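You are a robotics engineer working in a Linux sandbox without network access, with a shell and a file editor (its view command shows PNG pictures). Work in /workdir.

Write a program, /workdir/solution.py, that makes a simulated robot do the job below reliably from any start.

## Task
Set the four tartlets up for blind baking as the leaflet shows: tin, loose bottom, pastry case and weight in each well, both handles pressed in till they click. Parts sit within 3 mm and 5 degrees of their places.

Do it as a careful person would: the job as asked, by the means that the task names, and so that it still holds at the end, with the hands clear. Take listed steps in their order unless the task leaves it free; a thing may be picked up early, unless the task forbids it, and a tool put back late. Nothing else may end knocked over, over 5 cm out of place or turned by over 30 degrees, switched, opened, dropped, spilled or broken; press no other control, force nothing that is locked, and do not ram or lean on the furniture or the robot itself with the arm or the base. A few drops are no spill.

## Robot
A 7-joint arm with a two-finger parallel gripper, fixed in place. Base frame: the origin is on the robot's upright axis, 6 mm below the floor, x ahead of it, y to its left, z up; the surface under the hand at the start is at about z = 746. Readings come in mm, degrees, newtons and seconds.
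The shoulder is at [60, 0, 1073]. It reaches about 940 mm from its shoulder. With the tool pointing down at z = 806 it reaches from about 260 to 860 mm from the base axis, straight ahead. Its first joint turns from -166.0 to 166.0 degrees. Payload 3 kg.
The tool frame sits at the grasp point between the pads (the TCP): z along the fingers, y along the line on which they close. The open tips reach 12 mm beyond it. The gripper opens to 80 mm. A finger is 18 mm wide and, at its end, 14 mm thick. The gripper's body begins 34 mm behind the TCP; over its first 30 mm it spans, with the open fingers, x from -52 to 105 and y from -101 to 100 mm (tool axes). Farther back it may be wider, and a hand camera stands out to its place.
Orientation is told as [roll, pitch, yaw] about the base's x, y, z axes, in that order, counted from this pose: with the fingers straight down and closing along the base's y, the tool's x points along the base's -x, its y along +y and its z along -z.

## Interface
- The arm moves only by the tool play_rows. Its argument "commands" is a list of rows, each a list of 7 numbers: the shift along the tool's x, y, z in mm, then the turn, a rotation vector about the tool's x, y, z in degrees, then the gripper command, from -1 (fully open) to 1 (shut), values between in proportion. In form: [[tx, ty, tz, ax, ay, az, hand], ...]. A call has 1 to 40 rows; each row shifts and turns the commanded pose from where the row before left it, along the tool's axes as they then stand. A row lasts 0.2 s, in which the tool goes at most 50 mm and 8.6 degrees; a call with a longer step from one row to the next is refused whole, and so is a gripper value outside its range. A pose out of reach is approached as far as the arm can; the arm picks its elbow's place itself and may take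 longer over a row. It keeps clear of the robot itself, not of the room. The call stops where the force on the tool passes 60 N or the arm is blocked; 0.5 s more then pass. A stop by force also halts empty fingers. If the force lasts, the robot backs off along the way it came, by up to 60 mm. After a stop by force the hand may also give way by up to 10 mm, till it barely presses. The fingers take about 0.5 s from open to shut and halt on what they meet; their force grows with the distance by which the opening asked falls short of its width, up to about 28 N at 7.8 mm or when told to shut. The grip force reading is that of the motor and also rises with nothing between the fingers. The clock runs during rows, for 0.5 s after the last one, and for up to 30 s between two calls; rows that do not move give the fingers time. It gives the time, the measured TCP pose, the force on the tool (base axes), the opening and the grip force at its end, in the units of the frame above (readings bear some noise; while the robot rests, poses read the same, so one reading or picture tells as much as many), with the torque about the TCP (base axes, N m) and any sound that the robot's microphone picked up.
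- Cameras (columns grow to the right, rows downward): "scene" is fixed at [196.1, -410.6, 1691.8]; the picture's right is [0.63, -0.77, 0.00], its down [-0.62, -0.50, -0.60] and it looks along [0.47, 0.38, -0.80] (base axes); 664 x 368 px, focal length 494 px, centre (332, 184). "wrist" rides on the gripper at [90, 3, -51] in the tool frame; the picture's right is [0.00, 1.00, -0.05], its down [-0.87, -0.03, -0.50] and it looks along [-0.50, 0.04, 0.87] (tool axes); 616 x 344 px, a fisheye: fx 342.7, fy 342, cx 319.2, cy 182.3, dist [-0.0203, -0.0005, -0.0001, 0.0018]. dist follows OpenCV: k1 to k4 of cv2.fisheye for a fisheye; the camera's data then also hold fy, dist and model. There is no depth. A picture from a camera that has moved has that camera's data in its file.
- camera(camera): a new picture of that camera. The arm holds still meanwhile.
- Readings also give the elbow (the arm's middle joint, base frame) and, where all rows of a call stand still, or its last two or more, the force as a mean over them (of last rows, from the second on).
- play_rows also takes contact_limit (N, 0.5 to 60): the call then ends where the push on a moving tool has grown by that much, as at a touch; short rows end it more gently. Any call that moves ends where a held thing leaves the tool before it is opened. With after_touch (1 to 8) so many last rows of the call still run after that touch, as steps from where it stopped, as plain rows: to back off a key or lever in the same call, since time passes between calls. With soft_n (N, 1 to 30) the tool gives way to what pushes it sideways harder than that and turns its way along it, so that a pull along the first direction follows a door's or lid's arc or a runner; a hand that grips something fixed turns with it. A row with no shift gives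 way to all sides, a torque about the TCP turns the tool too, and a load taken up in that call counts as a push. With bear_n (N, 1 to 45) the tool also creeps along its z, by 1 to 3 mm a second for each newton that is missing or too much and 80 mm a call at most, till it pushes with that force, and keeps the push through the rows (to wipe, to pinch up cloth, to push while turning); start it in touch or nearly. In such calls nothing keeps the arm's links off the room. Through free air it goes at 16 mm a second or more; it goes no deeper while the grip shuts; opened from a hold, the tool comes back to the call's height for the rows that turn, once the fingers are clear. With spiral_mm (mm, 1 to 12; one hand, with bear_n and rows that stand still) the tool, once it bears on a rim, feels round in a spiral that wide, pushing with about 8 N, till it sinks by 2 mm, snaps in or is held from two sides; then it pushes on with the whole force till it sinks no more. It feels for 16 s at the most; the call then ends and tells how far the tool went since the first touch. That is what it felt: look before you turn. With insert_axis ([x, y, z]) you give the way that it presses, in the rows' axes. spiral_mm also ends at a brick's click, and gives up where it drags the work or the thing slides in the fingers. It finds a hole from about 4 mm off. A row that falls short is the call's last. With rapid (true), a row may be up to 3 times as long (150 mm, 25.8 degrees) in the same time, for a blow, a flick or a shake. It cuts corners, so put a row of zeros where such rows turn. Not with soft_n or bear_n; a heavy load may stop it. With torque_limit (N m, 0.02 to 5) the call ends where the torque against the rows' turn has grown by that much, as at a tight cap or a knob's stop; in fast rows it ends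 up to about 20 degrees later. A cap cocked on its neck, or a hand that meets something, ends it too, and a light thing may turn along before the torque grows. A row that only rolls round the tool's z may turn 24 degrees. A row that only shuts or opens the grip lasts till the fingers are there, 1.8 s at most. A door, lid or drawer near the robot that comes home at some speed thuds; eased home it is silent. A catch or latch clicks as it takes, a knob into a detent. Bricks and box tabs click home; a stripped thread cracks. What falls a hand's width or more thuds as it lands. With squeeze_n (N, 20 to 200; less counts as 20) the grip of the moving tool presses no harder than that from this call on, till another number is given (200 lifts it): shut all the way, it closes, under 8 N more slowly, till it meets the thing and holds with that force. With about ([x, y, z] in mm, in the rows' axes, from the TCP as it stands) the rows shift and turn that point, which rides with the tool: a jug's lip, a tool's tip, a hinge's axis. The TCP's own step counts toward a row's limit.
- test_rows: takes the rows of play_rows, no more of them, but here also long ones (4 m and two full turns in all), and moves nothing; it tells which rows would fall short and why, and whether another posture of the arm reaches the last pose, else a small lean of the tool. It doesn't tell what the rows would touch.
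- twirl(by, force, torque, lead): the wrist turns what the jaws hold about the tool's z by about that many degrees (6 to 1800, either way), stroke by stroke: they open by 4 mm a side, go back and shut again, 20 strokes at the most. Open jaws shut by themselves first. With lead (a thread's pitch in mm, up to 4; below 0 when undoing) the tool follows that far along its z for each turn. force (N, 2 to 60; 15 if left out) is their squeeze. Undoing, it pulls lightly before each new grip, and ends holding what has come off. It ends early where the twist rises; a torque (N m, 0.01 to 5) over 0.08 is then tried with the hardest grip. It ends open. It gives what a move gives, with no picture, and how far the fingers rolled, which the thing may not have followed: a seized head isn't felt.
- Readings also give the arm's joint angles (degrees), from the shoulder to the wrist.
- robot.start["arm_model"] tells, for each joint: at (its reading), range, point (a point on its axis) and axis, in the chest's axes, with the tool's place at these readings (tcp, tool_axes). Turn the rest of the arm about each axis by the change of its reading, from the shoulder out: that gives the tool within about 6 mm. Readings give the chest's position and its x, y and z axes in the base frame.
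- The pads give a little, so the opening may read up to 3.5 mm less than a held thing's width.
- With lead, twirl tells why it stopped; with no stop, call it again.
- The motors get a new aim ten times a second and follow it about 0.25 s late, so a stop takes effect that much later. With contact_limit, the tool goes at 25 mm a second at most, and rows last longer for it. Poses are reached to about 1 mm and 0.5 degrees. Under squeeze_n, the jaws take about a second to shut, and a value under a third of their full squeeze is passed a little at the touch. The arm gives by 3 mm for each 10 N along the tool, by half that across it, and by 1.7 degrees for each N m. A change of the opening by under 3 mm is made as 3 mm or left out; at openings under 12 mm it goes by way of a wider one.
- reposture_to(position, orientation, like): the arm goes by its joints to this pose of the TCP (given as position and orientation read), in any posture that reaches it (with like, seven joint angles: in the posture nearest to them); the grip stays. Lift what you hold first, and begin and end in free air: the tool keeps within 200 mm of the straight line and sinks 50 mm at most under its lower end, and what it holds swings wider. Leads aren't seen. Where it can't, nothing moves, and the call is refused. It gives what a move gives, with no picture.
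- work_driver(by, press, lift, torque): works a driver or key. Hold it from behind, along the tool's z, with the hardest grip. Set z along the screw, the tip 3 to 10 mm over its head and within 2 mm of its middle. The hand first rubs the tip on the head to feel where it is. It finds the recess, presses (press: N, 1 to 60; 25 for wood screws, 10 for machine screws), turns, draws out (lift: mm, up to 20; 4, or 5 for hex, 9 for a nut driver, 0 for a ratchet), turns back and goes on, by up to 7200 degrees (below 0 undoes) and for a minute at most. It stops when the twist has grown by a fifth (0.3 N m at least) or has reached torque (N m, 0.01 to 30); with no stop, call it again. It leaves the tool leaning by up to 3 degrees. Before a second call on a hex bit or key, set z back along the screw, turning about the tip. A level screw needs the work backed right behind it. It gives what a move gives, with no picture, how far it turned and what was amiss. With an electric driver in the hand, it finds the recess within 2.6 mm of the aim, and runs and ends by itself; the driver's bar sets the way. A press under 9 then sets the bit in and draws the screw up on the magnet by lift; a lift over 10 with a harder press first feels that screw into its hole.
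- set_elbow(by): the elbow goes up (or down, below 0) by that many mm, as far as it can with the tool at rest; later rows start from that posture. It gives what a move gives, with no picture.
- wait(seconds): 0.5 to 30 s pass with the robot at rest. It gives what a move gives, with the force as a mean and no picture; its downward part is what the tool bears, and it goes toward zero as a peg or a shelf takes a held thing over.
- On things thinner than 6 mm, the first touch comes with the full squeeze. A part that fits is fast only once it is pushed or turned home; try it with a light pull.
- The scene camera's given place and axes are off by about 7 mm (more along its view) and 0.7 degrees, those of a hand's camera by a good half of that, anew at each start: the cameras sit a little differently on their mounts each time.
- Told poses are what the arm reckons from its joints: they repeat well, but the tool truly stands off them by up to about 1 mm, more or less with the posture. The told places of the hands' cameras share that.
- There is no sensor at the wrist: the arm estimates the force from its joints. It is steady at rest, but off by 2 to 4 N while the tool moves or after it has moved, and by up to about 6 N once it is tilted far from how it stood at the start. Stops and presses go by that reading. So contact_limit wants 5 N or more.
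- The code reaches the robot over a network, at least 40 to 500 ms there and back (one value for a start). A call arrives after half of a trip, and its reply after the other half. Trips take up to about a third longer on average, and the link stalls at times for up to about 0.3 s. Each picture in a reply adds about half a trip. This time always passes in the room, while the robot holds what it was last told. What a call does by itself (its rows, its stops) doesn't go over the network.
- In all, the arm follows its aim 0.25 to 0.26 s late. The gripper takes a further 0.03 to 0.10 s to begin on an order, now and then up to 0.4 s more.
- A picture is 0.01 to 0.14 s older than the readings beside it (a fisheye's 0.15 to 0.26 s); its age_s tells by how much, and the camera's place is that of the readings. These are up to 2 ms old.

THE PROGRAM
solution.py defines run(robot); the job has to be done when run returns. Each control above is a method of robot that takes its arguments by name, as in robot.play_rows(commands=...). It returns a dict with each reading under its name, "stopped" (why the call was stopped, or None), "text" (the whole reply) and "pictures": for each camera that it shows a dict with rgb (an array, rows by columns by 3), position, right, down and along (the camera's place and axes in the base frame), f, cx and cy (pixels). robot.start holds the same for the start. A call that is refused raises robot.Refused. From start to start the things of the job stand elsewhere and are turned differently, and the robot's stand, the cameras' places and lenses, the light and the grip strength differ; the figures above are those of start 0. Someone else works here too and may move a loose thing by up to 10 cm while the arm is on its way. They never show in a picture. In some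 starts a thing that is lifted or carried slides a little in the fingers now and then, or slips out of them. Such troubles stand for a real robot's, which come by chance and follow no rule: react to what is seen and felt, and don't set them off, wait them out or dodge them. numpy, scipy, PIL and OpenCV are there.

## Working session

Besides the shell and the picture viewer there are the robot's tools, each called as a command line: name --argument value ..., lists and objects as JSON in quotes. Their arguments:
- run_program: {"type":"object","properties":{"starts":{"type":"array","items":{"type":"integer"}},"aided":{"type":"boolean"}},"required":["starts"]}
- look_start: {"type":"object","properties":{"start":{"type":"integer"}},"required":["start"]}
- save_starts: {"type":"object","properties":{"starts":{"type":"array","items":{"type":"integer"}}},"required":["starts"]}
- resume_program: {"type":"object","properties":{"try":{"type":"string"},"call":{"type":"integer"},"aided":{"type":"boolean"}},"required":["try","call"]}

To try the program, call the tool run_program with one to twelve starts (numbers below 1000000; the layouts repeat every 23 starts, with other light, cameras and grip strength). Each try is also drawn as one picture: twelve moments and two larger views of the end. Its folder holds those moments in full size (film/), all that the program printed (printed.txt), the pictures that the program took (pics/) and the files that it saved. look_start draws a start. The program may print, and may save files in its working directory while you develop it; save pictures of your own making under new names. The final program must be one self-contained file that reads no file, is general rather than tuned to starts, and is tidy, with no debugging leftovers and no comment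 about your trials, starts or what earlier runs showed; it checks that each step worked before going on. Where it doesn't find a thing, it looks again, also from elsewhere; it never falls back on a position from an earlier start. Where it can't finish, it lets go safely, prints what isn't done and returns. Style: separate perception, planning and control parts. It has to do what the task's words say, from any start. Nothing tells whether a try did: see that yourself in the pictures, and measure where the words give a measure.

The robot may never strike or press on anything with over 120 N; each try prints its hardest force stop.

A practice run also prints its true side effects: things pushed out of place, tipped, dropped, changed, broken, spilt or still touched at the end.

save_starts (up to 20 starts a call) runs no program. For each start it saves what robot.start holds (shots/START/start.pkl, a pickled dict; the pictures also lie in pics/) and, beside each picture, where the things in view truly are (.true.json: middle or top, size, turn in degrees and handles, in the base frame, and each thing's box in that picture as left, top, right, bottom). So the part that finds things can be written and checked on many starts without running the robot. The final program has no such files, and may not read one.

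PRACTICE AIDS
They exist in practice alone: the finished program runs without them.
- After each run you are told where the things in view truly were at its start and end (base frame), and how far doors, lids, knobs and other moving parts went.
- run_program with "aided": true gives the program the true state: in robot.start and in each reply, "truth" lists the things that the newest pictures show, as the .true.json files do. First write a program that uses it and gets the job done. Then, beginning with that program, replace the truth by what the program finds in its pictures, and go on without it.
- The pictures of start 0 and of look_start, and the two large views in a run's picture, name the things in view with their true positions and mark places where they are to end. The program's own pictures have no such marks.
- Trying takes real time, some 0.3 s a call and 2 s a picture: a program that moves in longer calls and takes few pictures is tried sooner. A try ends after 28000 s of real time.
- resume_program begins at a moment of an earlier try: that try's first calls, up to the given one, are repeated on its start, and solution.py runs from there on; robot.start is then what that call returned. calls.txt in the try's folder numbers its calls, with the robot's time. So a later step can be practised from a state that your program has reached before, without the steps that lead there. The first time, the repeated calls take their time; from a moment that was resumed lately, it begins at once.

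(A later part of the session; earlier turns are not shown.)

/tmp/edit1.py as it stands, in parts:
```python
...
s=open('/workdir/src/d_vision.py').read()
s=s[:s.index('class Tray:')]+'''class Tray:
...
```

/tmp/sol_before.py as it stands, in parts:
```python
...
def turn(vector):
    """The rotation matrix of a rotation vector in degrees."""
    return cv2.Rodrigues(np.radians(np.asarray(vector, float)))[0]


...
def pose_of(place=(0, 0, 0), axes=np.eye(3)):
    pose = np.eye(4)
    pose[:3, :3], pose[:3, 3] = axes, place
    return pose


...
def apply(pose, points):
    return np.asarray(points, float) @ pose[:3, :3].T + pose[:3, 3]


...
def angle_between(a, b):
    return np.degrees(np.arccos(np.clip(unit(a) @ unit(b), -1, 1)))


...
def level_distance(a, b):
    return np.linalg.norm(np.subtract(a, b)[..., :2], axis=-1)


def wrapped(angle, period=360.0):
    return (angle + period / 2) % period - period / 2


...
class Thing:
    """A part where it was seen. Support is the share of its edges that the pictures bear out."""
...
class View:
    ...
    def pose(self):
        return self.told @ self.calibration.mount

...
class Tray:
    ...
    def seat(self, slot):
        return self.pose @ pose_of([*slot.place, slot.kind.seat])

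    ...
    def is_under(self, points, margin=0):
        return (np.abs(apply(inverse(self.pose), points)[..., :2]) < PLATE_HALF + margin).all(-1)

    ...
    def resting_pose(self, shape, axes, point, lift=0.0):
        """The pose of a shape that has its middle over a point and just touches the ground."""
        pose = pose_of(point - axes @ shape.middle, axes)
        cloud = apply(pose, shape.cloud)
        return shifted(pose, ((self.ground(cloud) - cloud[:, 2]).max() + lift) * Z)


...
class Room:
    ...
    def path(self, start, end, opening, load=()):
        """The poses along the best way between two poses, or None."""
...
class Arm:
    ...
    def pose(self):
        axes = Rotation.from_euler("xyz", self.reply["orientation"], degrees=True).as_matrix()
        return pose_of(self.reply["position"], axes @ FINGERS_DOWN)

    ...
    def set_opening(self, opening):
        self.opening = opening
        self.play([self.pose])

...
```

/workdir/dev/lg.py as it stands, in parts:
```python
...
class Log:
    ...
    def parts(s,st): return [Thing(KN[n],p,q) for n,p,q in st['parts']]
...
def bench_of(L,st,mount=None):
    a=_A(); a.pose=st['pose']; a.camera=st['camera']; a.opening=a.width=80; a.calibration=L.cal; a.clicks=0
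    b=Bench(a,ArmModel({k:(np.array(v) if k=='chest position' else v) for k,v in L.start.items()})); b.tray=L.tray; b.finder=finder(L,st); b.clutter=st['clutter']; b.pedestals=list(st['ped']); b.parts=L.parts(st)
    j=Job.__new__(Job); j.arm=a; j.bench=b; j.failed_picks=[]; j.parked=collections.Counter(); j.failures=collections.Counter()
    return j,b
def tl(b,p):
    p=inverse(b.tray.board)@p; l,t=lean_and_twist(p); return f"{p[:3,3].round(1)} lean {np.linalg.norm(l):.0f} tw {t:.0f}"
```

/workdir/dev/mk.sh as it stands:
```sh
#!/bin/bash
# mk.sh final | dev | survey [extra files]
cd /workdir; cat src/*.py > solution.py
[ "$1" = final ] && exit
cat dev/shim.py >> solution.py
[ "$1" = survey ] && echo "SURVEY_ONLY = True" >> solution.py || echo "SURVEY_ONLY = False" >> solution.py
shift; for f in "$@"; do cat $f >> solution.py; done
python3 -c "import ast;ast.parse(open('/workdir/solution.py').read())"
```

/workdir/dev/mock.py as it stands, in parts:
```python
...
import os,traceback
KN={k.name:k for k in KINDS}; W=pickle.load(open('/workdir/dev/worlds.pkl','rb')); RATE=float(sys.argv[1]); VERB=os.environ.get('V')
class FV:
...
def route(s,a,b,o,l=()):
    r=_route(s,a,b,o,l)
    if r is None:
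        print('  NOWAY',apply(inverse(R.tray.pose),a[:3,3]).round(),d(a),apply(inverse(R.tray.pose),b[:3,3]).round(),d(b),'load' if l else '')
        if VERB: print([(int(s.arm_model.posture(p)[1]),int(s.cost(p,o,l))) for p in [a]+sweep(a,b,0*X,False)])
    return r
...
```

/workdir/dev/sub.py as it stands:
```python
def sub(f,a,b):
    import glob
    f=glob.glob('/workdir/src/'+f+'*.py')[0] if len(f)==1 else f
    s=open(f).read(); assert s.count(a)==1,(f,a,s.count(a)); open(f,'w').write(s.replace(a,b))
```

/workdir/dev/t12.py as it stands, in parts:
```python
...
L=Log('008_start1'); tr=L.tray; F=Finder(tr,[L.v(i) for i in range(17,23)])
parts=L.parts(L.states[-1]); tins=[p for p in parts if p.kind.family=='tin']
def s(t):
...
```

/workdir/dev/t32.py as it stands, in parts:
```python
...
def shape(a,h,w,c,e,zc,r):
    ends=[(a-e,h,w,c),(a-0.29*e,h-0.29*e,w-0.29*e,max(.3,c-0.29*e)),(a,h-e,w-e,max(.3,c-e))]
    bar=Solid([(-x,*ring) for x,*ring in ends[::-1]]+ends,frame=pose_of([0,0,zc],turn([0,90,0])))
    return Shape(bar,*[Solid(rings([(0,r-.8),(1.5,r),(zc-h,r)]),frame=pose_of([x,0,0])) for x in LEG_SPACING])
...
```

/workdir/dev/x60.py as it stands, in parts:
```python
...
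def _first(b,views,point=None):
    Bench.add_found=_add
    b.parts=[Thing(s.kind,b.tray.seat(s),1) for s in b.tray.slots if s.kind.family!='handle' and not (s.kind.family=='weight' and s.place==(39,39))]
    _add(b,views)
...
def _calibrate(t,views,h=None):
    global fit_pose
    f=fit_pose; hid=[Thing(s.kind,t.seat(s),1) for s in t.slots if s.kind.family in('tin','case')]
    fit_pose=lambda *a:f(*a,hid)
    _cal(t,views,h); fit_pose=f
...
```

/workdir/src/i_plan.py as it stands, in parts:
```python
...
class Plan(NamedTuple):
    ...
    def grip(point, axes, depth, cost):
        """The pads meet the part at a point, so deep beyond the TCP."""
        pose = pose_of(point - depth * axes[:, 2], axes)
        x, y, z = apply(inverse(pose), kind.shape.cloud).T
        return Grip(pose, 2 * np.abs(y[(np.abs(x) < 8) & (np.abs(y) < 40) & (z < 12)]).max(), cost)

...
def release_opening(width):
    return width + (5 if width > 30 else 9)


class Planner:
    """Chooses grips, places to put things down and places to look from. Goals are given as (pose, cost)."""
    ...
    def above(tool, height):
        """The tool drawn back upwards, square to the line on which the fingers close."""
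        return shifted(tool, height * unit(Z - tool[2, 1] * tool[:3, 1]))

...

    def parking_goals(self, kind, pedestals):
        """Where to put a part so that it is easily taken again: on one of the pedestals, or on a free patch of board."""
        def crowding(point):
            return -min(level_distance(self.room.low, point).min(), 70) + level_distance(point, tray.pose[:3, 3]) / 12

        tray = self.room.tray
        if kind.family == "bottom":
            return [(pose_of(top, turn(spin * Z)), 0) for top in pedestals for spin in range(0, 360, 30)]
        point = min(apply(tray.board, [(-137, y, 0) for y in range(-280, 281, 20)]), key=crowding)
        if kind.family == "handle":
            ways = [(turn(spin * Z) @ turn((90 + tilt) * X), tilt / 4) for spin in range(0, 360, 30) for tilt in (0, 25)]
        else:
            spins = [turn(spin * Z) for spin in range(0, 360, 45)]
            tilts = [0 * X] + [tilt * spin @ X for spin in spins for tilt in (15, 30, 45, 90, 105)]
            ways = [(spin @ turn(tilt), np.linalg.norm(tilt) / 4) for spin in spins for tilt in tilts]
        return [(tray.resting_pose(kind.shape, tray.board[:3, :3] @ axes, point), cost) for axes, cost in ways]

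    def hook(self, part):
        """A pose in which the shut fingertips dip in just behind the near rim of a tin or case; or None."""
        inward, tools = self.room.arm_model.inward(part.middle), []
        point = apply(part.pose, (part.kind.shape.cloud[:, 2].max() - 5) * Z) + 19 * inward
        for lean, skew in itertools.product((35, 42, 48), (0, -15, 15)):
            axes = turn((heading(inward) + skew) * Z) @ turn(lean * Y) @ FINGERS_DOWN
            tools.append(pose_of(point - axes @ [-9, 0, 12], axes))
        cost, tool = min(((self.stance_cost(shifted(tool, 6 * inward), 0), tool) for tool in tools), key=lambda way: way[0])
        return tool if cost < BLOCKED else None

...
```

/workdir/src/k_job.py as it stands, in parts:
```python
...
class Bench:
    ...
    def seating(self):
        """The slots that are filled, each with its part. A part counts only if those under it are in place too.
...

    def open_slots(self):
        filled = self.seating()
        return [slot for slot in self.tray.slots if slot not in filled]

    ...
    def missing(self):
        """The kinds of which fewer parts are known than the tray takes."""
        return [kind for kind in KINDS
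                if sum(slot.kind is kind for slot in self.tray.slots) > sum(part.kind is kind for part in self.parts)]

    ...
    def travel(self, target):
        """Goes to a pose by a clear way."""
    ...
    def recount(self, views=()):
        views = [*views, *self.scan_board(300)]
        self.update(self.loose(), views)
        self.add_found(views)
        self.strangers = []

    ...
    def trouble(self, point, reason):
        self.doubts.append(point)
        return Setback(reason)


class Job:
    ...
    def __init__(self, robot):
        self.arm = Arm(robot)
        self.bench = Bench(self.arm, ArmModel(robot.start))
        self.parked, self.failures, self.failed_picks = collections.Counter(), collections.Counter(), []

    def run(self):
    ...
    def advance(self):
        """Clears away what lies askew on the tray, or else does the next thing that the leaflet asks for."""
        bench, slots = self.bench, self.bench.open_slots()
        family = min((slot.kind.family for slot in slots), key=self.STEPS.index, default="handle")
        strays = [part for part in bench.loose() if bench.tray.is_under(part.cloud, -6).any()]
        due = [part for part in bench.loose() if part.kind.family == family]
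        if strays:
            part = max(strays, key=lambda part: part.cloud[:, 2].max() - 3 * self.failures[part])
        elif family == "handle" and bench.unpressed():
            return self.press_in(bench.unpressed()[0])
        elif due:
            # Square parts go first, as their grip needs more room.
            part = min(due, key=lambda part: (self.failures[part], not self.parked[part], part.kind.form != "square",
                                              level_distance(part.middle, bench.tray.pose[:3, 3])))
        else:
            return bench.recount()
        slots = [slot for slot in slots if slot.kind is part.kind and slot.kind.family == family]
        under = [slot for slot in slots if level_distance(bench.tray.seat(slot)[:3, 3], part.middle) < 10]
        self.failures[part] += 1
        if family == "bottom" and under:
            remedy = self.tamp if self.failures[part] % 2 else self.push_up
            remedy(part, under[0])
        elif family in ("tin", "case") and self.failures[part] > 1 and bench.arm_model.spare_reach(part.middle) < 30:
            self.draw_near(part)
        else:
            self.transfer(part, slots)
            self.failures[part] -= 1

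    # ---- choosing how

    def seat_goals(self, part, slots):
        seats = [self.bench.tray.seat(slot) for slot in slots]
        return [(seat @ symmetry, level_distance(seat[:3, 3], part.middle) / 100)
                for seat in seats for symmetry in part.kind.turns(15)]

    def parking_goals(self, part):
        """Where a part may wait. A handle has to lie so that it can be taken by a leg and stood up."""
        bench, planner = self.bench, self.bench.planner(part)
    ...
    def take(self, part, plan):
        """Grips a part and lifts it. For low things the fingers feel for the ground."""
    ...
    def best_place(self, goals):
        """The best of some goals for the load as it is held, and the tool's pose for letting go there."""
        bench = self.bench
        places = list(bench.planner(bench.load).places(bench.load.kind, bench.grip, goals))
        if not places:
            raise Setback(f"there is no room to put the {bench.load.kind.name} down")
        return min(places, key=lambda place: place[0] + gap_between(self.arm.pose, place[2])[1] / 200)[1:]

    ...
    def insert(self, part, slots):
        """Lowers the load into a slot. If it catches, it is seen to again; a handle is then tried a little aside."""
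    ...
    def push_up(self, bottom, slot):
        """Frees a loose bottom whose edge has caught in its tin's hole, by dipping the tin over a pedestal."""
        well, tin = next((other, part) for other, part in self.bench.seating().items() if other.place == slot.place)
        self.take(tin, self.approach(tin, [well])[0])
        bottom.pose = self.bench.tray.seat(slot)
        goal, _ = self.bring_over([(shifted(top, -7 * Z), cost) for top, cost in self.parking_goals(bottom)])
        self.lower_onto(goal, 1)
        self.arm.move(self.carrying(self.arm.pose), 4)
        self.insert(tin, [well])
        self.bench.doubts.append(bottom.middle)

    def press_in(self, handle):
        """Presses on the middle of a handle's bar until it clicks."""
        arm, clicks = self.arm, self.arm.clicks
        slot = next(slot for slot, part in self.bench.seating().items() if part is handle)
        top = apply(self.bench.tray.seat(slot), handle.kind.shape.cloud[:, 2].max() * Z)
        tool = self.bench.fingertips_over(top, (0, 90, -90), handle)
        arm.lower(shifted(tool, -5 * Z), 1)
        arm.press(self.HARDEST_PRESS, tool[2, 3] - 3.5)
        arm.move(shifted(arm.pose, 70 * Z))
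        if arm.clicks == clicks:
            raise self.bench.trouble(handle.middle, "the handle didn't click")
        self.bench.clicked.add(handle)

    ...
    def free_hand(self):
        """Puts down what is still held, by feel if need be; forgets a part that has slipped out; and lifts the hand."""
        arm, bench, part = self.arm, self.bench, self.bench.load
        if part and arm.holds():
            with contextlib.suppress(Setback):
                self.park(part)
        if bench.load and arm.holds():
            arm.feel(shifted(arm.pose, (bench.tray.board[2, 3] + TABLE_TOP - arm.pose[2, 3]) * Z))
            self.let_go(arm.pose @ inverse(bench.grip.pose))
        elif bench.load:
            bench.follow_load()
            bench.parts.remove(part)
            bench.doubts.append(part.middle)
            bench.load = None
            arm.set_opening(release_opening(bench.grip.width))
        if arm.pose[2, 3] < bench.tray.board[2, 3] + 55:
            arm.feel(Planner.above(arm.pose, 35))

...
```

View /workdir/v/a.png

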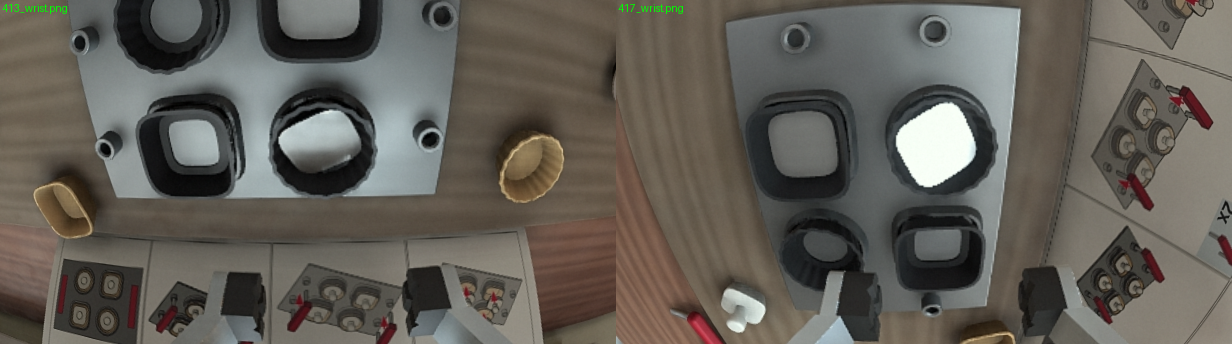

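```bash
cd /workdir && python3 - <<'EOF'
import sys; sys.path.insert(0,'/workdir/dev')
from sub import sub
sub('i','''    def parking_goals(self, kind, pedestals):
        """Where to put a part so that it is easily taken again: on one of the pedestals, or on a free patch of board."""
        def crowding(point):
            return -min(level_distance(self.room.low, point).min(), 70) + level_distance(point, tray.pose[:3, 3]) / 12

        tray = self.room.tray
        if kind.family == "bottom":
            return [(pose_of(top, turn(spin * Z)), 0) for top in pedestals for spin in range(0, 360, 30)]
        point = min(apply(tray.board, [(-137, y, 0) for y in range(-280, 281, 20)]), key=crowding)
''','''    def free_patch(self):
        def crowding(point):
            return -min(level_distance(self.room.low, point).min(), 70) + level_distance(point, tray.pose[:3, 3]) / 12

        tray = self.room.tray
        return min(apply(tray.board, [(-137, y, 0) for y in range(-280, 281, 20)]), key=crowding)

    def parking_goals(self, kind, pedestals):
        """Where to put a part so that it is easily taken again: on one of the pedestals, or on a free patch of board."""
        if kind.family == "bottom":
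            return [(pose_of(top, turn(spin * Z)), 0) for top in pedestals for spin in range(0, 360, 30)]
        tray, point = self.room.tray, self.free_patch()
''')
sub('i','''    def hook(self, part):
''','''    def tipping_goals(self, kind):
        """Where to hold a tin so that what is in it slides out onto a free patch of board."""
        tray, point = self.room.tray, self.free_patch()
        ways = itertools.product(range(0, 360, 30), (115, 125), range(0, 360, 90), range(15, 110, 15))
        return [(tray.resting_pose(kind.shape, tray.board[:3, :3] @ turn(way * Z) @ turn(tilt * X) @ turn(spin * Z),
                                   point, lift), (125 - tilt + lift + abs(wrapped(way, 180)) / 3) / 5)
                for way, tilt, spin, lift in ways]

    def hook(self, part):
''')
sub('k','''    def open_slots(self):
''','''    def tin_round(self, part):
        """The slot and the seated tin in which a part lies, or None."""
        return next(((slot, tin) for slot, tin in self.seating().items()
                     if tin.kind.family == "tin" and level_distance(tin.middle, part.middle) < 10), None)

    def open_slots(self):
''')
sub('k','''        else:
            return bench.recount()
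        slots = [slot for slot in slots if slot.kind is part.kind and slot.kind.family == family]
''','''        else:
            return self.look_further()
        slots = [slot for slot in slots if slot.kind is part.kind and slot.kind.family == family]
''')
sub('k','''            remedy(part, under[0])
''','''            remedy(part, under[0])
        elif part.kind.family == "bottom" and bench.tin_round(part) and self.failures[part] > 1:
            self.tip_out(part)
''')
sub('k','''    # ---- choosing how
''','''    def look_further(self):
        """Searches for what is missing. A bottom that has slipped and is nowhere to be seen may lie on another one."""
        bench, lost = self.bench, self.lost
        bench.recount()
        bottoms = [part for part in bench.seating().values() if part.kind.family == "bottom"]
        if lost and lost.kind.family == "bottom" and lost.kind in bench.missing() and bottoms:
            self.tip_out(min(bottoms, key=lambda part: level_distance(part.middle, lost.middle)))

    # ---- choosing how
''')
sub('k','''        self.parked, self.failures, self.failed_picks = collections.Counter(), collections.Counter(), []
''','''        self.parked, self.failures = collections.Counter(), collections.Counter()
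        self.failed_picks, self.lost = [], None
''')
sub('k','''            bench.load = None
            arm.set_opening(release_opening(bench.grip.width))
''','''            bench.load, self.lost = None, part
            arm.set_opening(release_opening(bench.grip.width))
''')
sub('k','''        well, tin = next((other, part) for other, part in self.bench.seating().items() if other.place == slot.place)
''','''        well, tin = self.bench.tin_round(Thing(bottom.kind, self.bench.tray.seat(slot)))
''')
sub('k','''    def press_in(self, handle):
''','''    def tip_out(self, bottom):
        """Empties the tin in which a loose bottom lies onto the board, and puts the tin back."""
        arm, bench = self.arm, self.bench
        well, tin = bench.tin_round(bottom)
        bench.parts.remove(bottom)
        planner = bench.planner(tin)
        goals = planner.tipping_goals(tin.kind)
        plan = planner.plan(tin, goals, False, arm.pose, self.failed_picks)
        if not plan:
            raise bench.trouble(tin.middle, f"there is no room to empty the {tin.kind.name}")
        arm.opening = plan.opening
        bench.travel(Planner.above(plan.pick, Planner.HOVER))
        self.take(tin, plan)
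        bench.doubts.append(planner.free_patch())
        bench.travel(self.best_place(goals)[1])
        self.insert(tin, [well])

    def press_in(self, handle):
''')
EOF
dev/mk.sh final; cd dev; cat > t64.py <<'EOF'
from lg import *
for run in sys.argv[1:]:
    L=Log(run); st=[s for s in L.states if s['tag'].endswith('bottom')][1]; j,b=bench_of(L,st); b.parts=[p for p in b.parts if not (p.kind.family=='bottom' and b.tray.is_under(p.middle))]
    for slot,tin in b.seating().items():
        t=time.time(); P=b.planner(tin); g=P.tipping_goals(tin.kind); pl=P.plan(tin,g,False,b.arm.pose)
        if not pl: print(run,slot.place,'NONE'); continue
        b.load,b.grip,b.arm.pose=tin,pl.grip,P.above(pl.pick,30); goal,tool=j.best_place(g); b.load=None
        cl=apply(inverse(pl.grip.pose),tin.kind.shape.cloud); box=[(cl.min(0),cl.max(0))]
        r=P.room.route(b.arm.pose,tool,58,box); r2=P.room.route(tool,b.arm.pose,58,box)
        first=r and next(apply(inverse(b.tray.pose),(p@inverse(pl.grip.pose))[:3,3]).round() for p in r if angle_between((p@inverse(pl.grip.pose))[:3,2],Z)>95)
        print(run,slot.place,'c%.0f w%.0f o%.0f'%(pl.cost,pl.grip.width,pl.opening),tl(b,pl.pick),'->',tl(b,tool),'tilt %.0f'%angle_between(goal[:3,2],Z),bool(r),bool(r2),first,'%.0fs'%(time.time()-t),flush=True)
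EOF
OMP_NUM_THREADS=1 timeout 560 python3 t64.py 025_start185 025_start189 026_start201
```

```text
025_start185 (39, 39) c39 w58 o73 [37.3 41.5 21.6] lean 40 tw 135 -> [-131.   -10.3  112.1] lean 75 tw 120 tilt 115 True True [-120.   14.  108.] 28s
025_start185 (-39, -39) c36 w58 o73 [-38.4 -39.8  21.6] lean 40 tw -45 -> [-131.   -10.3  112.1] lean 75 tw 120 tilt 115 True True [-110.    3.  142.] 29s
025_start185 (39, -39) c45 w58 o62 [ 39.3 -41.5  21.6] lean 40 tw -90 -> [-131.   -10.3  112.1] lean 75 tw 120 tilt 115 True True [-98.   4. 143.] 26s
025_start185 (-39, 39) c48 w68 o80 [-40.5  42.8  21.1] lean 50 tw 125 -> [-133.3  -10.9   97.1] lean 73 tw 126 tilt 115 True True [-129.   14.  143.] 29s
025_start189 (39, 39) c36 w58 o73 [37.4 41.4 21.6] lean 40 tw 135 -> [-131.  -170.3  112.1] lean 75 tw 120 tilt 115 True True [-121. -125.  108.] 26s
025_start189 (-39, -39) c34 w58 o73 [-36.  -35.9  21.6] lean 40 tw 45 -> [-131.  -170.3  112.1] lean 75 tw 120 tilt 115 True True [-124. -127.  106.] 26s
025_start189 (39, -39) c54 w68 o80 [ 40.6 -42.4  25. ] lean 51 tw -41 -> [-140.4 -149.    82. ] lean 73 tw -41 tilt 115 True True [-110. -156.  101.] 27s
025_start189 (-39, 39) c44 w68 o80 [-40.6  42.3  21.1] lean 50 tw 125 -> [-133.3 -170.9   97.1] lean 73 tw 126 tilt 115 True True [-130. -125.  213.] 28s
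026_start201 (39, 39) c39 w58 o73 [37.3 40.4 21.6] lean 40 tw 135 -> [-136.9  -11.9  112.1] lean 75 tw 90 tilt 115 True True [-116.   16.  109.] 30s
026_start201 (-39, -39) c36 w58 o73 [-40.1 -40.8  21.6] lean 40 tw -135 -> [-136.9  -11.9  112.1] lean 75 tw 90 tilt 115 True True [-109.    2.  105.] 33s
026_start201 (39, -39) c46 w68 o80 [ 36.8 -41.7  22.1] lean 50 tw -125 -> [-134.7  -11.3   97.1] lean 73 tw 84 tilt 115 True True [-108.    5.  143.] 27s
026_start201 (-39, 39) c43 w68 o80 [-37.3  41.4  22.1] lean 50 tw 55 -> [-134.7  -11.3   97.1] lean 73 tw 84 tilt 115 True True [-124.   17.   95.] 30s
```

```bash
cd /workdir && python3 - <<'EOF'
import sys; sys.path.insert(0,'/workdir/dev')
from sub import sub
sub('k','''        bench.travel(self.best_place(goals)[1])
''','''        _, tipped = self.best_place(goals)
        bench.travel(pose_of(tipped[:3, 3], arm.pose[:3, :3]))
        bench.travel(tipped)
''')
s=open('dev/x60.py').read()
s=s.replace("if s.kind.family!='handle' and not (s.kind.family=='weight' and s.place==(39,39))]","if s.kind.family=='tin' or (s.kind.family=='bottom' and s.place==(-39,39))]\n    b.pedestals+=[np.array([x,y,b.tray.pose[2,3]+5.5]) for x,y in ((679,424),(601,236))]")
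s=s.replace("in('tin','case')]","=='tin']")
open('dev/x61.py','w').write(s)
EOF
dev/mk.sh dev dev/x61.py
```

```text
(no output)
```

resume_program --try "032_start231" --call 370

```text
start 231: the program ran to its end; ended at 1931 s after 672 calls; force stops 0; side effects: none; picture: runs/033_start231/film.png
truly, at the start (base frame, mm): round tartlet tin middle [675.0, 267.0, 764.0], turned -105.0 degrees; round tin bottom middle [694.0, 335.0, 767.0], turned 86.0 degrees; round pastry case middle [768.0, 258.0, 765.0], turned -174.0 degrees; round pie weight middle [596.0, -183.0, 773.0], turned -10.0 degrees; square tartlet tin middle [703.0, -114.0, 764.0], turned 167.0 degrees; square tin bottom middle [679.0, 424.0, 767.0], turned 131.0 degrees; square pastry case middle [822.0, -84.0, 765.0], turned 105.0 degrees; square pie weight middle [740.0, -178.0, 773.0], turned -41.0 degrees; square tartlet tin middle [773.0, 340.0, 764.0], turned 38.0 degrees; square tin bottom middle [601.0, 236.0, 767.0], turned 104.0 degrees; square pastry case middle [810.0, -280.0, 765.0], turned -83.0 degrees; square pie weight middle [602.0, -41.0, 773.0], turned 59.0 degrees; round tartlet tin middle [823.0, -202.0, 764.0], turned 43.0 degrees; round tin bottom middle [599.0, 326.0, 767.0], turned 117.0 degrees; round pastry case middle [752.0, 445.0, 765.0], turned 127.0 degrees; round pie weight middle [744.0, -256.0, 773.0], turned -95.0 degrees
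truly, at the end (base frame, mm): round tartlet tin middle [760.0, 118.0, 771.0], turned -117.0 degrees; round pastry case middle [760.0, 117.0, 775.0], turned -170.0 degrees; round pie weight middle [688.0, 34.0, 786.0], turned -6.0 degrees; square tartlet tin middle [766.0, 39.0, 771.0], turned -176.0 degrees; square pastry case middle [765.0, 39.0, 775.0], turned 95.0 degrees; square pie weight middle [766.0, 40.0, 786.0], turned 4.0 degrees; square tartlet tin middle [682.0, 111.0, 771.0], turned 94.0 degrees; square pastry case middle [682.0, 112.0, 775.0], turned 4.0 degrees; square pie weight middle [682.0, 111.0, 786.0], turned 94.0 degrees; round tartlet tin middle [688.0, 34.0, 771.0], turned 39.0 degrees; round pastry case middle [688.0, 34.0, 775.0], turned -168.0 degrees; round pie weight middle [760.0, 118.0, 786.0], turned -91.0 degrees; rack handle middle [717.0, 176.0, 790.0], turned 94.0 degrees; rack handle middle [731.0, -24.0, 790.0], turned -86.0 degrees; tartlet rack middle [724.0, 76.0, 764.0], turned -86.0 degrees; tartlet board middle [690.0, 74.0, 755.0], turned -86.0 degrees
142 pics cpu 185 ['e is no room to take the square bottom.', 'arm was stopped on its way.', 'arm was stopped on its way.', 'square case slipped out.', 'round case slipped out.'] Done.
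```

```bash
cd /workdir; dev/mk.sh final; sed -n '/^PART/,$p' runs/033_start231/out.txt | grep -v "^    pic" | cut -c1-130 | sed -n '10,62p'
```

```text
    t1146 n29 [45.9 45.4 70.5] lean 41 tw 124 e0.7/0.3 F[2.1, -1.3, -0.3] w72.3 g0.2  q[13,48,5,84,-56,58,-74] el13  
    t1147 n1 [43.2 44.5 50.2] lean 41 tw 124 e0.9/0.1 F[0.5, -3.0, -1.2] w72.3 g0.1 feel   
    t1149 n1 [39.1 41.7 25.6] lean 41 tw 124 e0.2/0.1 F[1.2, -1.1, -0.4] w72.3 g0.1 feel   
    t1150 n1 [39. 42. 26.] lean 41 tw 124 e0.5/0.2 F[2.3, 0.7, 1.5] w55.8 g22.4    
    t1151 n3 [43.9 44.4 57.8] lean 41 tw 124 e0.6/0.2 F[1.0, -1.8, -2.8] w55.8 g22.2    
    t1154 n8 [-128.4  -13.5  124.6] lean 41 tw 123 e1.1/0.3 F[3.6, -2.0, -1.6] w55.8 g22.5  q[11,17,3,128,-62,48,-63] el8  
    t1158 n16 [-128.5  -13.6  126. ] lean 75 tw 133 e0.8/0.4 F[1.6, 0.6, 1.7] w55.8 g21.7  q[-28,52,25,84,26,105,-145] el64  HEARD
    t1160 n17 [-96.1  -3.4 116.6] lean 54 tw 131 e158.9/93.4 F[0.9, 1.3, 1.0] w37.3 g0.1  q[-22,45,22,87,19,90,-141] el55 STOP row
    t1160 n1 [-96.2  -3.1 116.7] lean 54 tw 131 e0.3/0.1 F[1.0, 0.6, 0.5] w37.3 g0.0    
    t1161 n1 [-96.2  -3.1 116.7] lean 54 tw 131 e0.0/0.0 F[1.0, 0.6, 0.5] w37.3 g0.0    
    t1162 n1 [-96.2  -3.1 116.7] lean 54 tw 131 e0.0/0.0 F[1.0, 0.5, 0.5] w37.3 g0.0    
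    t1163 n1 [-96.2  -3.1 116.7] lean 54 tw 131 e0.0/0.0 F[1.0, 0.5, 0.6] w37.3 g0.0    
Trying again: the arm was stopped on its way.
    t1164 n1 [-96.2  -3.1 116.7] lean 54 tw 131 e0.0/0.0 F[0.9, 0.7, 0.5] w37.3 g0.0    
    t1165 n1 [-96.2  -3.1 116.7] lean 54 tw 131 e0.0/0.0 F[0.9, 0.6, 0.6] w37.3 g0.0    
    t1166 n1 [-96.2  -3.1 116.7] lean 54 tw 131 e0.0/0.0 F[1.0, 0.6, 0.6] w37.3 g0.0    
    t1166 n1 [-96.2  -3.1 116.7] lean 54 tw 131 e0.0/0.0 F[0.9, 0.5, 0.5] w37.3 g0.0    
    t1167 n1 [-96.2  -3.1 116.7] lean 54 tw 131 e0.0/0.0 F[0.9, 0.4, 0.6] w37.3 g0.1    
    t1168 n1 [-96.2  -3.1 116.7] lean 54 tw 131 e0.0/0.0 F[0.9, 0.5, 0.6] w37.3 g0.0    
    t1169 n1 [-96.2  -3.1 116.7] lean 54 tw 131 e0.0/0.0 F[0.9, 0.5, 0.5] w37.3 g0.0    
    t1170 n1 [-96.2  -3.1 116.7] lean 54 tw 131 e0.0/0.0 F[1.0, 0.5, 0.6] w37.3 g0.1    
    t1171 n1 [-96.2  -3.1 116.7] lean 54 tw 131 e0.0/0.0 F[0.9, 0.5, 0.7] w62.0 g0.0    
REVIEW [-105.8   10.4  114.7] ()
    t1174 n11 [-116.4   16.4  117.1] lean 10 tw 87 e1.2/0.3 F[3.1, -0.5, -0.8] w62.0 g0.1  q[7,17,2,128,-19,33,-64] el4  
    t1179 n12 [-105.2   13.7  119.4] lean 7 tw 0 e0.9/0.1 F[1.0, -0.8, 0.2] w62.0 g0.1  q[12,21,-4,118,2,47,2] el7  
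    t1183 n8 [-80.5  17.7 113.5] lean 16 tw -53 e1.0/0.5 F[-0.7, 0.2, 0.0] w62.0 g0.1  q[17,30,-11,104,9,62,50] el24  
    t1188 n14 [-92.9 -33.4 204.5] lean 16 tw 52 e1.1/0.2 F[0.8, 1.9, -1.9] w62.0 g0.1  q[2,20,1,104,-2,71,-51] el3  
    t1192 n8 [-149.8   13.6  208.1] lean 7 tw -0 e1.1/0.3 F[2.0, 0.6, -0.9] w62.0 g0.0  q[9,6,0,125,1,55,4] el1  
    t1196 n8 [-88.7  57.8 201.8] lean 16 tw -52 e1.3/0.4 F[0.8, 0.5, -0.1] w62.0 g0.1  q[14,22,-3,102,5,71,57] el5  
  FIND [42, 43, 44] ['round tin', 'square bottom'] ['<square bottom [-128.    -2.9   -5.7] tilt 0.0 yaw 56.9 s0.94>', '<round tin 
  FIND [42, 43, 44] ['round tin'] ['<round tin [-176.5   97.     2.9] tilt 180.0 yaw -3.9 s1.23>', '<round tin [ 13.8 -47.7  24.7]
REVIEW [-137.   -0.    0.] ()
    t1212 n14 [-115.7   -3.2  115.4] lean 16 tw 52 e0.1/0.1 F[0.7, 0.5, 0.5] w62.0 g0.0  q[1,24,6,113,-4,59,-46] el11  
    t1216 n8 [-136.3    3.1  120.7] lean 7 tw 0 e0.9/0.1 F[2.6, -0.3, -1.2] w62.0 g0.1  q[7,16,0,125,0,44,3] el1  
    t1220 n8 [-110.5    5.9  113.8] lean 16 tw -53 e1.1/0.3 F[0.6, 0.0, 1.3] w62.0 g0.0  q[13,25,-6,111,6,59,51] el13  
  refit [45, 47, 46] <square bottom [-128.    -2.9   -5.7] tilt 0.0 yaw 56.9 s0.94> -> <square bottom [-127.9   -2.8   -5.8] tilt 
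PART <round tin [-176.5   97.     2.9] tilt 180.0 yaw -3.9 s1.23>
  plan PARK cost 79.1 w54.5 o70 pick [-177.5   94.2   11.6] lean 25 tw 71
    t1231 n12 [-135.4  125.1   99. ] lean 33 tw 31 e0.5/0.4 F[0.1, 0.2, 0.0] w69.3 g0.0  q[16,36,7,96,-10,80,-6] el17  
    t1235 n10 [-177.2   95.1   56.8] lean 25 tw 71 e1.0/0.3 F[1.2, -0.8, 0.6] w69.3 g0.1  q[-30,27,45,141,26,8,-91] el104  
  refit [48, 49] <round tin [-176.5   97.     2.9] tilt 180.0 yaw -3.9 s1.23> -> <round tin [-176.5   96.7    3. ] tilt 180.0 yaw 
    t1238 n1 [-177.9   93.    36.4] lean 25 tw 71 e1.1/0.6 F[2.8, -0.8, 0.7] w69.3 g0.0 feel   
    t1240 n1 [-178.    94.3   12.3] lean 25 tw 71 e0.8/0.2 F[2.8, 0.4, 0.6] w69.3 g0.0 feel   
    t1241 n1 [-178.    94.2   11.8] lean 25 tw 71 e0.5/0.0 F[2.2, -0.4, -0.1] w52.8 g22.1    
    t1242 n4 [-178.    94.3   51.2] lean 25 tw 71 e0.2/0.1 F[3.1, -1.5, -1.6] w52.8 g21.9    
    t1246 n13 [-130.2   99.3   68.2] lean 50 tw 0 e1.2/0.3 F[-0.3, 1.5, 1.7] w52.8 g21.8  q[10,51,5,76,5,100,10] el12  
  inhand 50 <round tin [-137.5   99.9   64.6] tilt 105.0 yaw 179.6 s1.55> (array([ 0.7, -0.1, -0.8]), array([0.1, 0.1, 0.2])) 
    t1249 n1 [-129.   100.2   44.5] lean 50 tw 0 e0.6/0.1 F[-1.0, 1.9, 1.3] w52.8 g22.5 feel   
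    t1251 n7 [-129.4  100.4   29.2] lean 50 tw 0 e0.4/0.1 F[-1.2, 2.3, 3.1] w52.8 g22.3 feel   
    t1252 n1 [-129.5  100.4   29.1] lean 50 tw 0 e0.1/0.1 F[-0.8, 2.5, 1.5] w59.7 g0.0    
    t1253 n2 [-129.2   99.9   74. ] lean 50 tw 0 e0.6/0.1 F[0.7, 0.4, 0.3] w59.7 g0.1    
  refit [51] <round tin [-137.   100.    23.9] tilt 105.0 yaw 180.0 s1.32> -> None  [0.9 0.2 2.9 2.6]
REVIEW [-137.   100.    23.9] ()
```

```bash
cd /workdir; wc -l solution.py; awk 'length>120' solution.py | wc -l; python3 -m pyflakes solution.py 2>&1 | head; python3 -c "import ast;ast.parse(open('solution.py').read());print('ok')"; grep -n "open(\|savez\|imwrite\|pickle\|truth" solution.py | head; cat dev/mk.sh; ls runs | tail -5
```

```text
1948 solution.py
14
python3.13: No module named pyflakes
ok
#!/bin/bash
# mk.sh final | dev | survey [extra files]
cd /workdir; cat src/*.py > solution.py
[ "$1" = final ] && exit
cat dev/shim.py >> solution.py
[ "$1" = survey ] && echo "SURVEY_ONLY = True" >> solution.py || echo "SURVEY_ONLY = False" >> solution.py
shift; for f in "$@"; do cat $f >> solution.py; done
python3 -c "import ast;ast.parse(open('/workdir/solution.py').read())"
032_start238
032_start239
032_start240
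032_start243
033_start231
```

```bash
cd /workdir/dev; (time OMP_NUM_THREADS=1 timeout 550 python3 mock.py 0.002 73) 2>&1 | tail -15
```

```text
   square weight [-220.  105.   -1.] direct 27.1 (lean 20 tw -166) spare 15 11.2s
   round weight [-213. -171.    5.] PARK 16.6 (lean 15 tw 162) spare 15 12.7s
   !slide round weight
   handle [-232.  204.   -8.] PARK 60.1 (lean 2 tw 175) spare 15 1.6s
   handle [-137.    0.    1.] direct 51.0 (lean 25 tw 30) spare 15 1.4s
   handle [-158. -299.   -0.] PARK 74.2 (lean 2 tw 115) spare 15 1.4s
   handle [-137.    0.    1.] direct 68.1 (lean 25 tw 30) spare 15 1.2s
   !slide handle
Done.
TRUE open 0
   sim 646 calls 273 cpu 66

real	1m7.043s
user	1m6.080s
sys	0m0.582s
```

```bash
cd /workdir; awk 'length>120 {print FILENAME": "FNR": "length}' solution.py; sed -n 1,330p solution.py
```

```text
solution.py: 426: 125
solution.py: 676: 121
solution.py: 904: 122
solution.py: 974: 121
solution.py: 1028: 122
solution.py: 1094: 121
solution.py: 1099: 121
solution.py: 1121: 124
solution.py: 1136: 121
solution.py: 1212: 121
solution.py: 1251: 121
solution.py: 1252: 125
solution.py: 1339: 122
solution.py: 1372: 124
"""Sets four tartlets up for blind baking and presses the tray's two handles in.

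The parts: geometry (poses and shapes), perception (pictures to poses), planning (grasps and paths
that are in reach and clear), control (the arm's moves) and the job (steps, checks and retries).
Lengths are in mm, angles in degrees, poses are 4 x 4 matrices in the base frame.
"""
import collections
import contextlib
import functools
import itertools
import re
from typing import NamedTuple

import cv2
import numpy as np
from numpy.linalg import inv as inverse
from scipy import ndimage
from scipy.spatial.transform import Rotation


# ======================================================================================================
# Geometry
# ======================================================================================================

X, Y, Z = np.eye(3)
FINGERS_DOWN = np.diag([-1.0, 1.0, -1.0])


def turn(vector):
    """The rotation matrix of a rotation vector in degrees."""
    return cv2.Rodrigues(np.radians(np.asarray(vector, float)))[0]


def turn_vector(matrix):
    return Rotation.from_matrix(matrix).as_rotvec(degrees=True)


def pose_of(place=(0, 0, 0), axes=np.eye(3)):
    pose = np.eye(4)
    pose[:3, :3], pose[:3, 3] = axes, place
    return pose


def turned(vector):
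    return pose_of(axes=turn(vector))


def apply(pose, points):
    return np.asarray(points, float) @ pose[:3, :3].T + pose[:3, 3]


def shifted(pose, by):
    return pose_of(pose[:3, 3] + by, pose[:3, :3])


def unit(vectors):
    return vectors / (np.linalg.norm(vectors, axis=-1, keepdims=True) + 1e-12)


def heading(vector):
    return np.degrees(np.arctan2(vector[1], vector[0]))


def angle_between(a, b):
    return np.degrees(np.arccos(np.clip(unit(a) @ unit(b), -1, 1)))


def swing(a, b):
    """The rotation vector that turns one direction onto another by the shortest way."""
    return unit(np.cross(a, b)) * angle_between(a, b)


def level_distance(a, b):
    return np.linalg.norm(np.subtract(a, b)[..., :2], axis=-1)


def wrapped(angle, period=360.0):
    return (angle + period / 2) % period - period / 2


def gap_between(a, b):
    """The distance and the angle between two poses."""
    cosine = (np.trace(a[:3, :3].T @ b[:3, :3]) - 1) / 2
    return np.linalg.norm(a[:3, 3] - b[:3, 3]), np.degrees(np.arccos(np.clip(cosine, -1, 1)))


def poses_between(a, b, step, angle):
    """Evenly spaced poses after a, up to and including b."""
    distance, rotation = gap_between(a, b)
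    count = int(max(1, np.ceil(distance / step), np.ceil(rotation / angle)))
    vector = turn_vector(a[:3, :3].T @ b[:3, :3])
    return [pose_of(a[:3, 3] + s * (b[:3, 3] - a[:3, 3]), a[:3, :3] @ turn(s * vector))
            for s in np.arange(1, count + 1) / count]


class Convex:
    """The smallest body round some points that is bounded by planes with the given normals."""

    def __init__(self, points, normals, margin):
        self.normals = unit(np.unique(np.round(np.vstack([normals, Z, -Z]), 2), axis=0))
        self.offsets = (points @ self.normals.T).max(0) + margin

    def span(self, points, rays):
        """How far along each ray it enters the body and leaves it."""
        slope = rays @ self.normals.T
        reach = (self.offsets - points @ self.normals.T) / np.where(slope == 0, 1e-9, slope)
        return np.where(slope < 0, reach, 0).max(1), np.where(slope >= 0, reach, 1e9).min(1)


class Solid:
    """A convex body, with or without a cavity, given as a stack of rounded rectangles.

    A ring is (z, half length, half width, corner radius). The outside is listed upwards, the cavity
    downwards.
    """

    def __init__(self, outside, cavity=(), frame=np.eye(4), spacing=2.5):
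        rings = np.array(list(outside) + list(cavity), float)
        _, half_x, half_y, corner = rings[np.argmax(rings[:, 1])]
        core, bearing = [], []
        for quarter, (start, end) in enumerate(itertools.pairwise([(1, -1), (1, 1), (-1, 1), (-1, -1), (1, -1)])):
            straight = int(np.ceil(2 * ((half_x if quarter % 2 else half_y) - corner) / spacing))
            curved = int(max(4, corner * np.pi / 2 / spacing))
            core += [np.add(start, np.subtract(end, start) * (k + 0.5) / straight) for k in range(straight)]
            core += [end] * curved
            bearing += [quarter] * straight + [quarter + (k + 0.5) / curved for k in range(curved)]
        bearing = np.array(bearing) * np.pi / 2
        outward = np.stack([np.cos(bearing), np.sin(bearing)], -1)
        flat = np.array(core) * (rings[:, None, 1:3] - rings[:, None, 3:]) + outward * rings[:, None, 3:]
        points = np.dstack([flat, np.repeat(rings[:, :1], len(bearing), 1)])
        tangents = np.stack([-outward[:, 1], outward[:, 0], 0 * bearing], -1)
        caps = np.tile(Z, (1, len(bearing), 1))
        normals = np.vstack([-caps, unit(np.cross(tangents, np.diff(points, axis=0))), caps])
        count = len(outside)
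        self.frame, self.spacing = frame, spacing
        self.points, self.normals = points, normals
        self.tangents = np.broadcast_to(tangents, points.shape)
        self.sharp = (normals[1:] * normals[:-1]).sum(-1) < 0.72
        self.body = Convex(np.vstack(points[:count]), np.vstack(normals[1:count]), -0.3)
        self.hollow = Convex(np.vstack(points[count:]), -np.vstack(normals[count + 1:]), 0.3) if cavity else None
        self.cloud = apply(frame, np.vstack([points[-1]] + [
            np.vstack(np.linspace(low, high, int(np.linalg.norm(high[0] - low[0]) / 5) + 1, endpoint=False))
            for low, high in itertools.pairwise(points)]))
        self.middle = (self.cloud.min(0) + self.cloud.max(0)) / 2
        self.radius = np.linalg.norm(self.cloud - self.middle, axis=1).max()

    def edges(self, eye):
        """Points and directions of the creases and outlines that face the eye, and which are outlines."""
        sight = unit(apply(inverse(self.frame), eye) - self.points)
        before, after = (self.normals[:-1] * sight).sum(-1), (self.normals[1:] * sight).sum(-1)
        outline = (before > 0) != (after > 0)
        chosen = outline | (self.sharp & (before > 0))
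        points, tangents, outlines = [self.points[chosen]], [self.tangents[chosen]], [outline[chosen]]
        facing, next_facing = after[:-1], np.roll(after[:-1], -1, 1)
        for band, k in zip(*np.nonzero((facing > 0) != (next_facing > 0))):
            share = facing[band, k] / (facing[band, k] - next_facing[band, k])
            ends = self.points[band:band + 2]
            low, high = (1 - share) * ends[:, k] + share * ends[:, (k + 1) % facing.shape[1]]
            count = int(round(np.linalg.norm(high - low) / self.spacing))
            points.append(low + np.outer(np.arange(count) + 0.5, high - low) / max(count, 1))
            tangents.append(np.tile(unit(high - low), (count, 1)))
            outlines.append(np.ones(count, bool))
        return apply(self.frame, np.vstack(points)), np.vstack(tangents) @ self.frame[:3, :3].T, np.hstack(outlines)

    def hides(self, points, eye):
        """Which of the points lie behind this body, as seen from the eye."""
        rays = unit(eye - points)
        near = np.linalg.norm(np.cross(self.middle - points, rays), axis=1) < self.radius
        points, rays = apply(inverse(self.frame), points[near]), rays[near] @ self.frame[:3, :3]
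        enter, leave = self.body.span(points, rays)
        depth = leave - enter
        if self.hollow:
            hollow_enter, hollow_leave = self.hollow.span(points, rays)
            depth -= np.maximum(0, np.minimum(leave, hollow_leave) - np.maximum(enter, hollow_enter))
        near[near] = depth > 0.1
        return near


class Shape:
    """A rigid thing made of solids."""

    def __init__(self, *solids):
        self.solids = solids
        self.cloud = np.vstack([solid.cloud for solid in solids])
        self.middle = (self.cloud.min(0) + self.cloud.max(0)) / 2
        self.radius = np.linalg.norm(self.cloud - self.middle, axis=1).max()

    def hides(self, pose, points, eye):
        back = inverse(pose)
        return np.any([solid.hides(apply(back, points), apply(back, eye)) for solid in self.solids], 0)

    def edges(self, pose, eye):
        """The visible edges of the thing at a pose: points, directions and which are outlines."""
        found = [solid.edges(apply(inverse(pose), eye)) for solid in self.solids]
        points, tangents, outlines = (np.concatenate(column) for column in zip(*found))
        points, tangents = apply(pose, points), tangents @ pose[:3, :3].T
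        seen = ~self.hides(pose, points, eye)
        return points[seen], tangents[seen], outlines[seen]


def rings(profile, corner=1.0):
    """Rings from (z, half width) pairs; corner is the corners' radius as a share of the half width."""
    return [(z, half, half, corner * half) for z, half in profile]


def block(low, high, spacing=5.0):
    half_x, half_y, _ = np.subtract(high, low) / 2
    frame = pose_of([low[0] + half_x, low[1] + half_y, 0])
    return Solid([(z, half_x, half_y, 0.1) for z in (low[2], high[2])], frame=frame, spacing=spacing)


# ======================================================================================================
# The things of the job and the hand
# ======================================================================================================
# The tray's frame has its origin in the middle of the tray's top, with x pointing to the leaflet.
# The board's frame is that of the tray where it stands at first.

BOARD_TOP, TABLE_TOP = -6.5, -18.5
BOARD_LOW, BOARD_HIGH = np.array([-193.0, -396.0]), np.array([122.0, 396.0])
TABLE_LOW, TABLE_HIGH = np.array([-455.0, -600.0]), np.array([270.0, 600.0])
PLATE_HALF = np.array([80.7, 113.4])
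WELLS = [(39, 39), (39, -39), (-39, 39), (-39, -39)]
HANDLE_SIDES, LEG_SPACING = (100, -100), (35, -35)
SOCKET_HEIGHT, PEDESTAL_HEIGHT = 12.2, 12.0
STANDS = [(x, y) for x in (-98, -168) for y in (-350, 350)]
LEAFLET_FOOT, LEAFLET_LEAN, LEAFLET_HALF, LEAFLET_TOP = 133.0, 0.573, 212.0, 255.0
CORNERS = {"round": 1.0, "square": 0.56}


class Kind:
    """A sort of part. It looks the same after a turn by period (0: any); seat is its foot's height in the tray."""

    def __init__(self, family, form, shape, period, seat):
        self.family, self.form, self.shape, self.period, self.seat = family, form, shape, period, seat
        self.name = f"{form} {family}".strip()

    def turns(self, step):
        """The turns about its axis that leave it looking the same."""
        return [turned([0, 0, angle]) for angle in range(0, 360, self.period or step)]


class Thing:
    """A part where it was seen. Support is the share of its edges that the pictures bear out."""

    def __init__(self, kind, pose, support=0.0):
        self.kind, self.pose, self.support = kind, pose, support

    @property
    def middle(self):
        return apply(self.pose, self.kind.shape.middle)

    @property
    def cloud(self):
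        return apply(self.pose, self.kind.shape.cloud)

    def nearest_like(self, goal):
        """Of the poses that look the same as a goal, the one that takes the least turning."""
        relative = inverse(goal) @ self.pose
        twist = heading([relative[0, 0] + relative[1, 1], relative[1, 0] - relative[0, 1]])
        return goal @ turned((twist - (wrapped(twist, self.kind.period) if self.kind.period else 0)) * Z)

    def is_at(self, goal, distance, angle):
        return (np.linalg.norm(self.middle - apply(goal, self.kind.shape.middle)) < distance
                and gap_between(self.pose, self.nearest_like(goal))[1] < angle)


class Slot(NamedTuple):
    """Where on the tray a part belongs."""
    kind: Kind
    place: tuple


def make_kinds():
    kinds = []
    for form, corner in CORNERS.items():
        period = 90 if form == "square" else 0
        tin = Solid(rings([(0, 23), (18.7, 29)], corner),
                    rings([(18.7, 26.6), (1.9, 21.2), (1.9, 15.6), (0, 15.6)], corner))
        bottom = Solid(rings([(0, 20.5), (1.5, 20.5)], corner))
        case = Solid(rings([(0, 20.7), (20.2, 26)], corner), rings([(20.2, 24), (2.7, 18)], corner))
        weight = [Solid(rings([(0, 17.1), (12.3, 20)], corner)), Solid(rings([(12.3, 5.7), (21, 5.7)])),
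                  Solid(rings([(21, 5.7), (27, 8.4), (33.5, 8.4), (35.5, 7)]))]
        kinds += [Kind("tin", form, Shape(tin), period, 0.3), Kind("bottom", form, Shape(bottom), period, 2.3),
                  Kind("case", form, Shape(case), period, 3.8), Kind("weight", form, Shape(*weight), period, 6.5)]
    ends = [(40.2, 7.3, 7.8, 3.5), (42.2, 6.5, 7, 2.7), (43, 4.5, 5, 0.7)]
    bar = Solid([(-x, *ring) for x, *ring in ends[::-1]] + ends, frame=pose_of([0, 0, 48.4], turn([0, 90, 0])))
    legs = [Solid(rings([(0, 2.2), (1.5, 3), (41.1, 3)]), frame=pose_of([x, 0, 0])) for x in LEG_SPACING]
    return kinds + [Kind("handle", "", Shape(bar, *legs), 180, 0.5)]


def make_well(form, place):
    return Solid(rings([(0, 30.8), (4.8, 28.2)], CORNERS[form]), rings([(4.8, 27.9), (0, 24.2)], CORNERS[form]),
                 pose_of([*place, 0]))


def make_tray(forms):
    sockets = [Solid(rings([(0, 7.6), (SOCKET_HEIGHT, 7.6)]), rings([(SOCKET_HEIGHT, 5.4), (10.6, 4.5)]),
                     pose_of([x, y, 0]), 1.5) for x in LEG_SPACING for y in HANDLE_SIDES]
    return Shape(block([*-PLATE_HALF, -1], [*PLATE_HALF, 0]), *sockets, *map(make_well, forms, WELLS))


def finger_boxes(opening):
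    """The fingers as boxes (low corner, high corner) in the tool's frame. They thicken towards the hand."""
    inner = opening / 2
    steps = [(2, 12, 9, 15), (-8, 2, 9, 18), (-18, -8, 10, 22), (-34, -18, 11, 27)]
    return np.array([np.sort([(-half, side * inner, start), (half, side * (inner + thickness), end)], 0)
                     for start, end, half, thickness in steps for side in (-1, 1)])


KINDS = make_kinds()
HAND_BOXES = np.array([[(-21, -101, -55), (21, 101, -34)], [(-26, -101, -105), (26, 101, -55)],
                       [(-32, -75, -112), (32, 75, -55)], [(-52, -19, -72), (-20, 19, -34)],
                       [(74, -20, -85), (118, 20, -37)], [(20, -16, -110), (100, 16, -64)]], float)


# ======================================================================================================
# Perception
# ======================================================================================================

class Calibration:
    """Corrections to the wrist camera's told data: its pose on the mount, and its focal length in percent."""

    SPREAD = [4, 4, 6, 0.6, 0.6, 0.6, 1]

    def __init__(self):
        self.mount, self.zoom = np.eye(4), 0.0

    def adjust(self, move):
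        self.mount, self.zoom = self.mount @ small_move(move), self.zoom + move[6]
```

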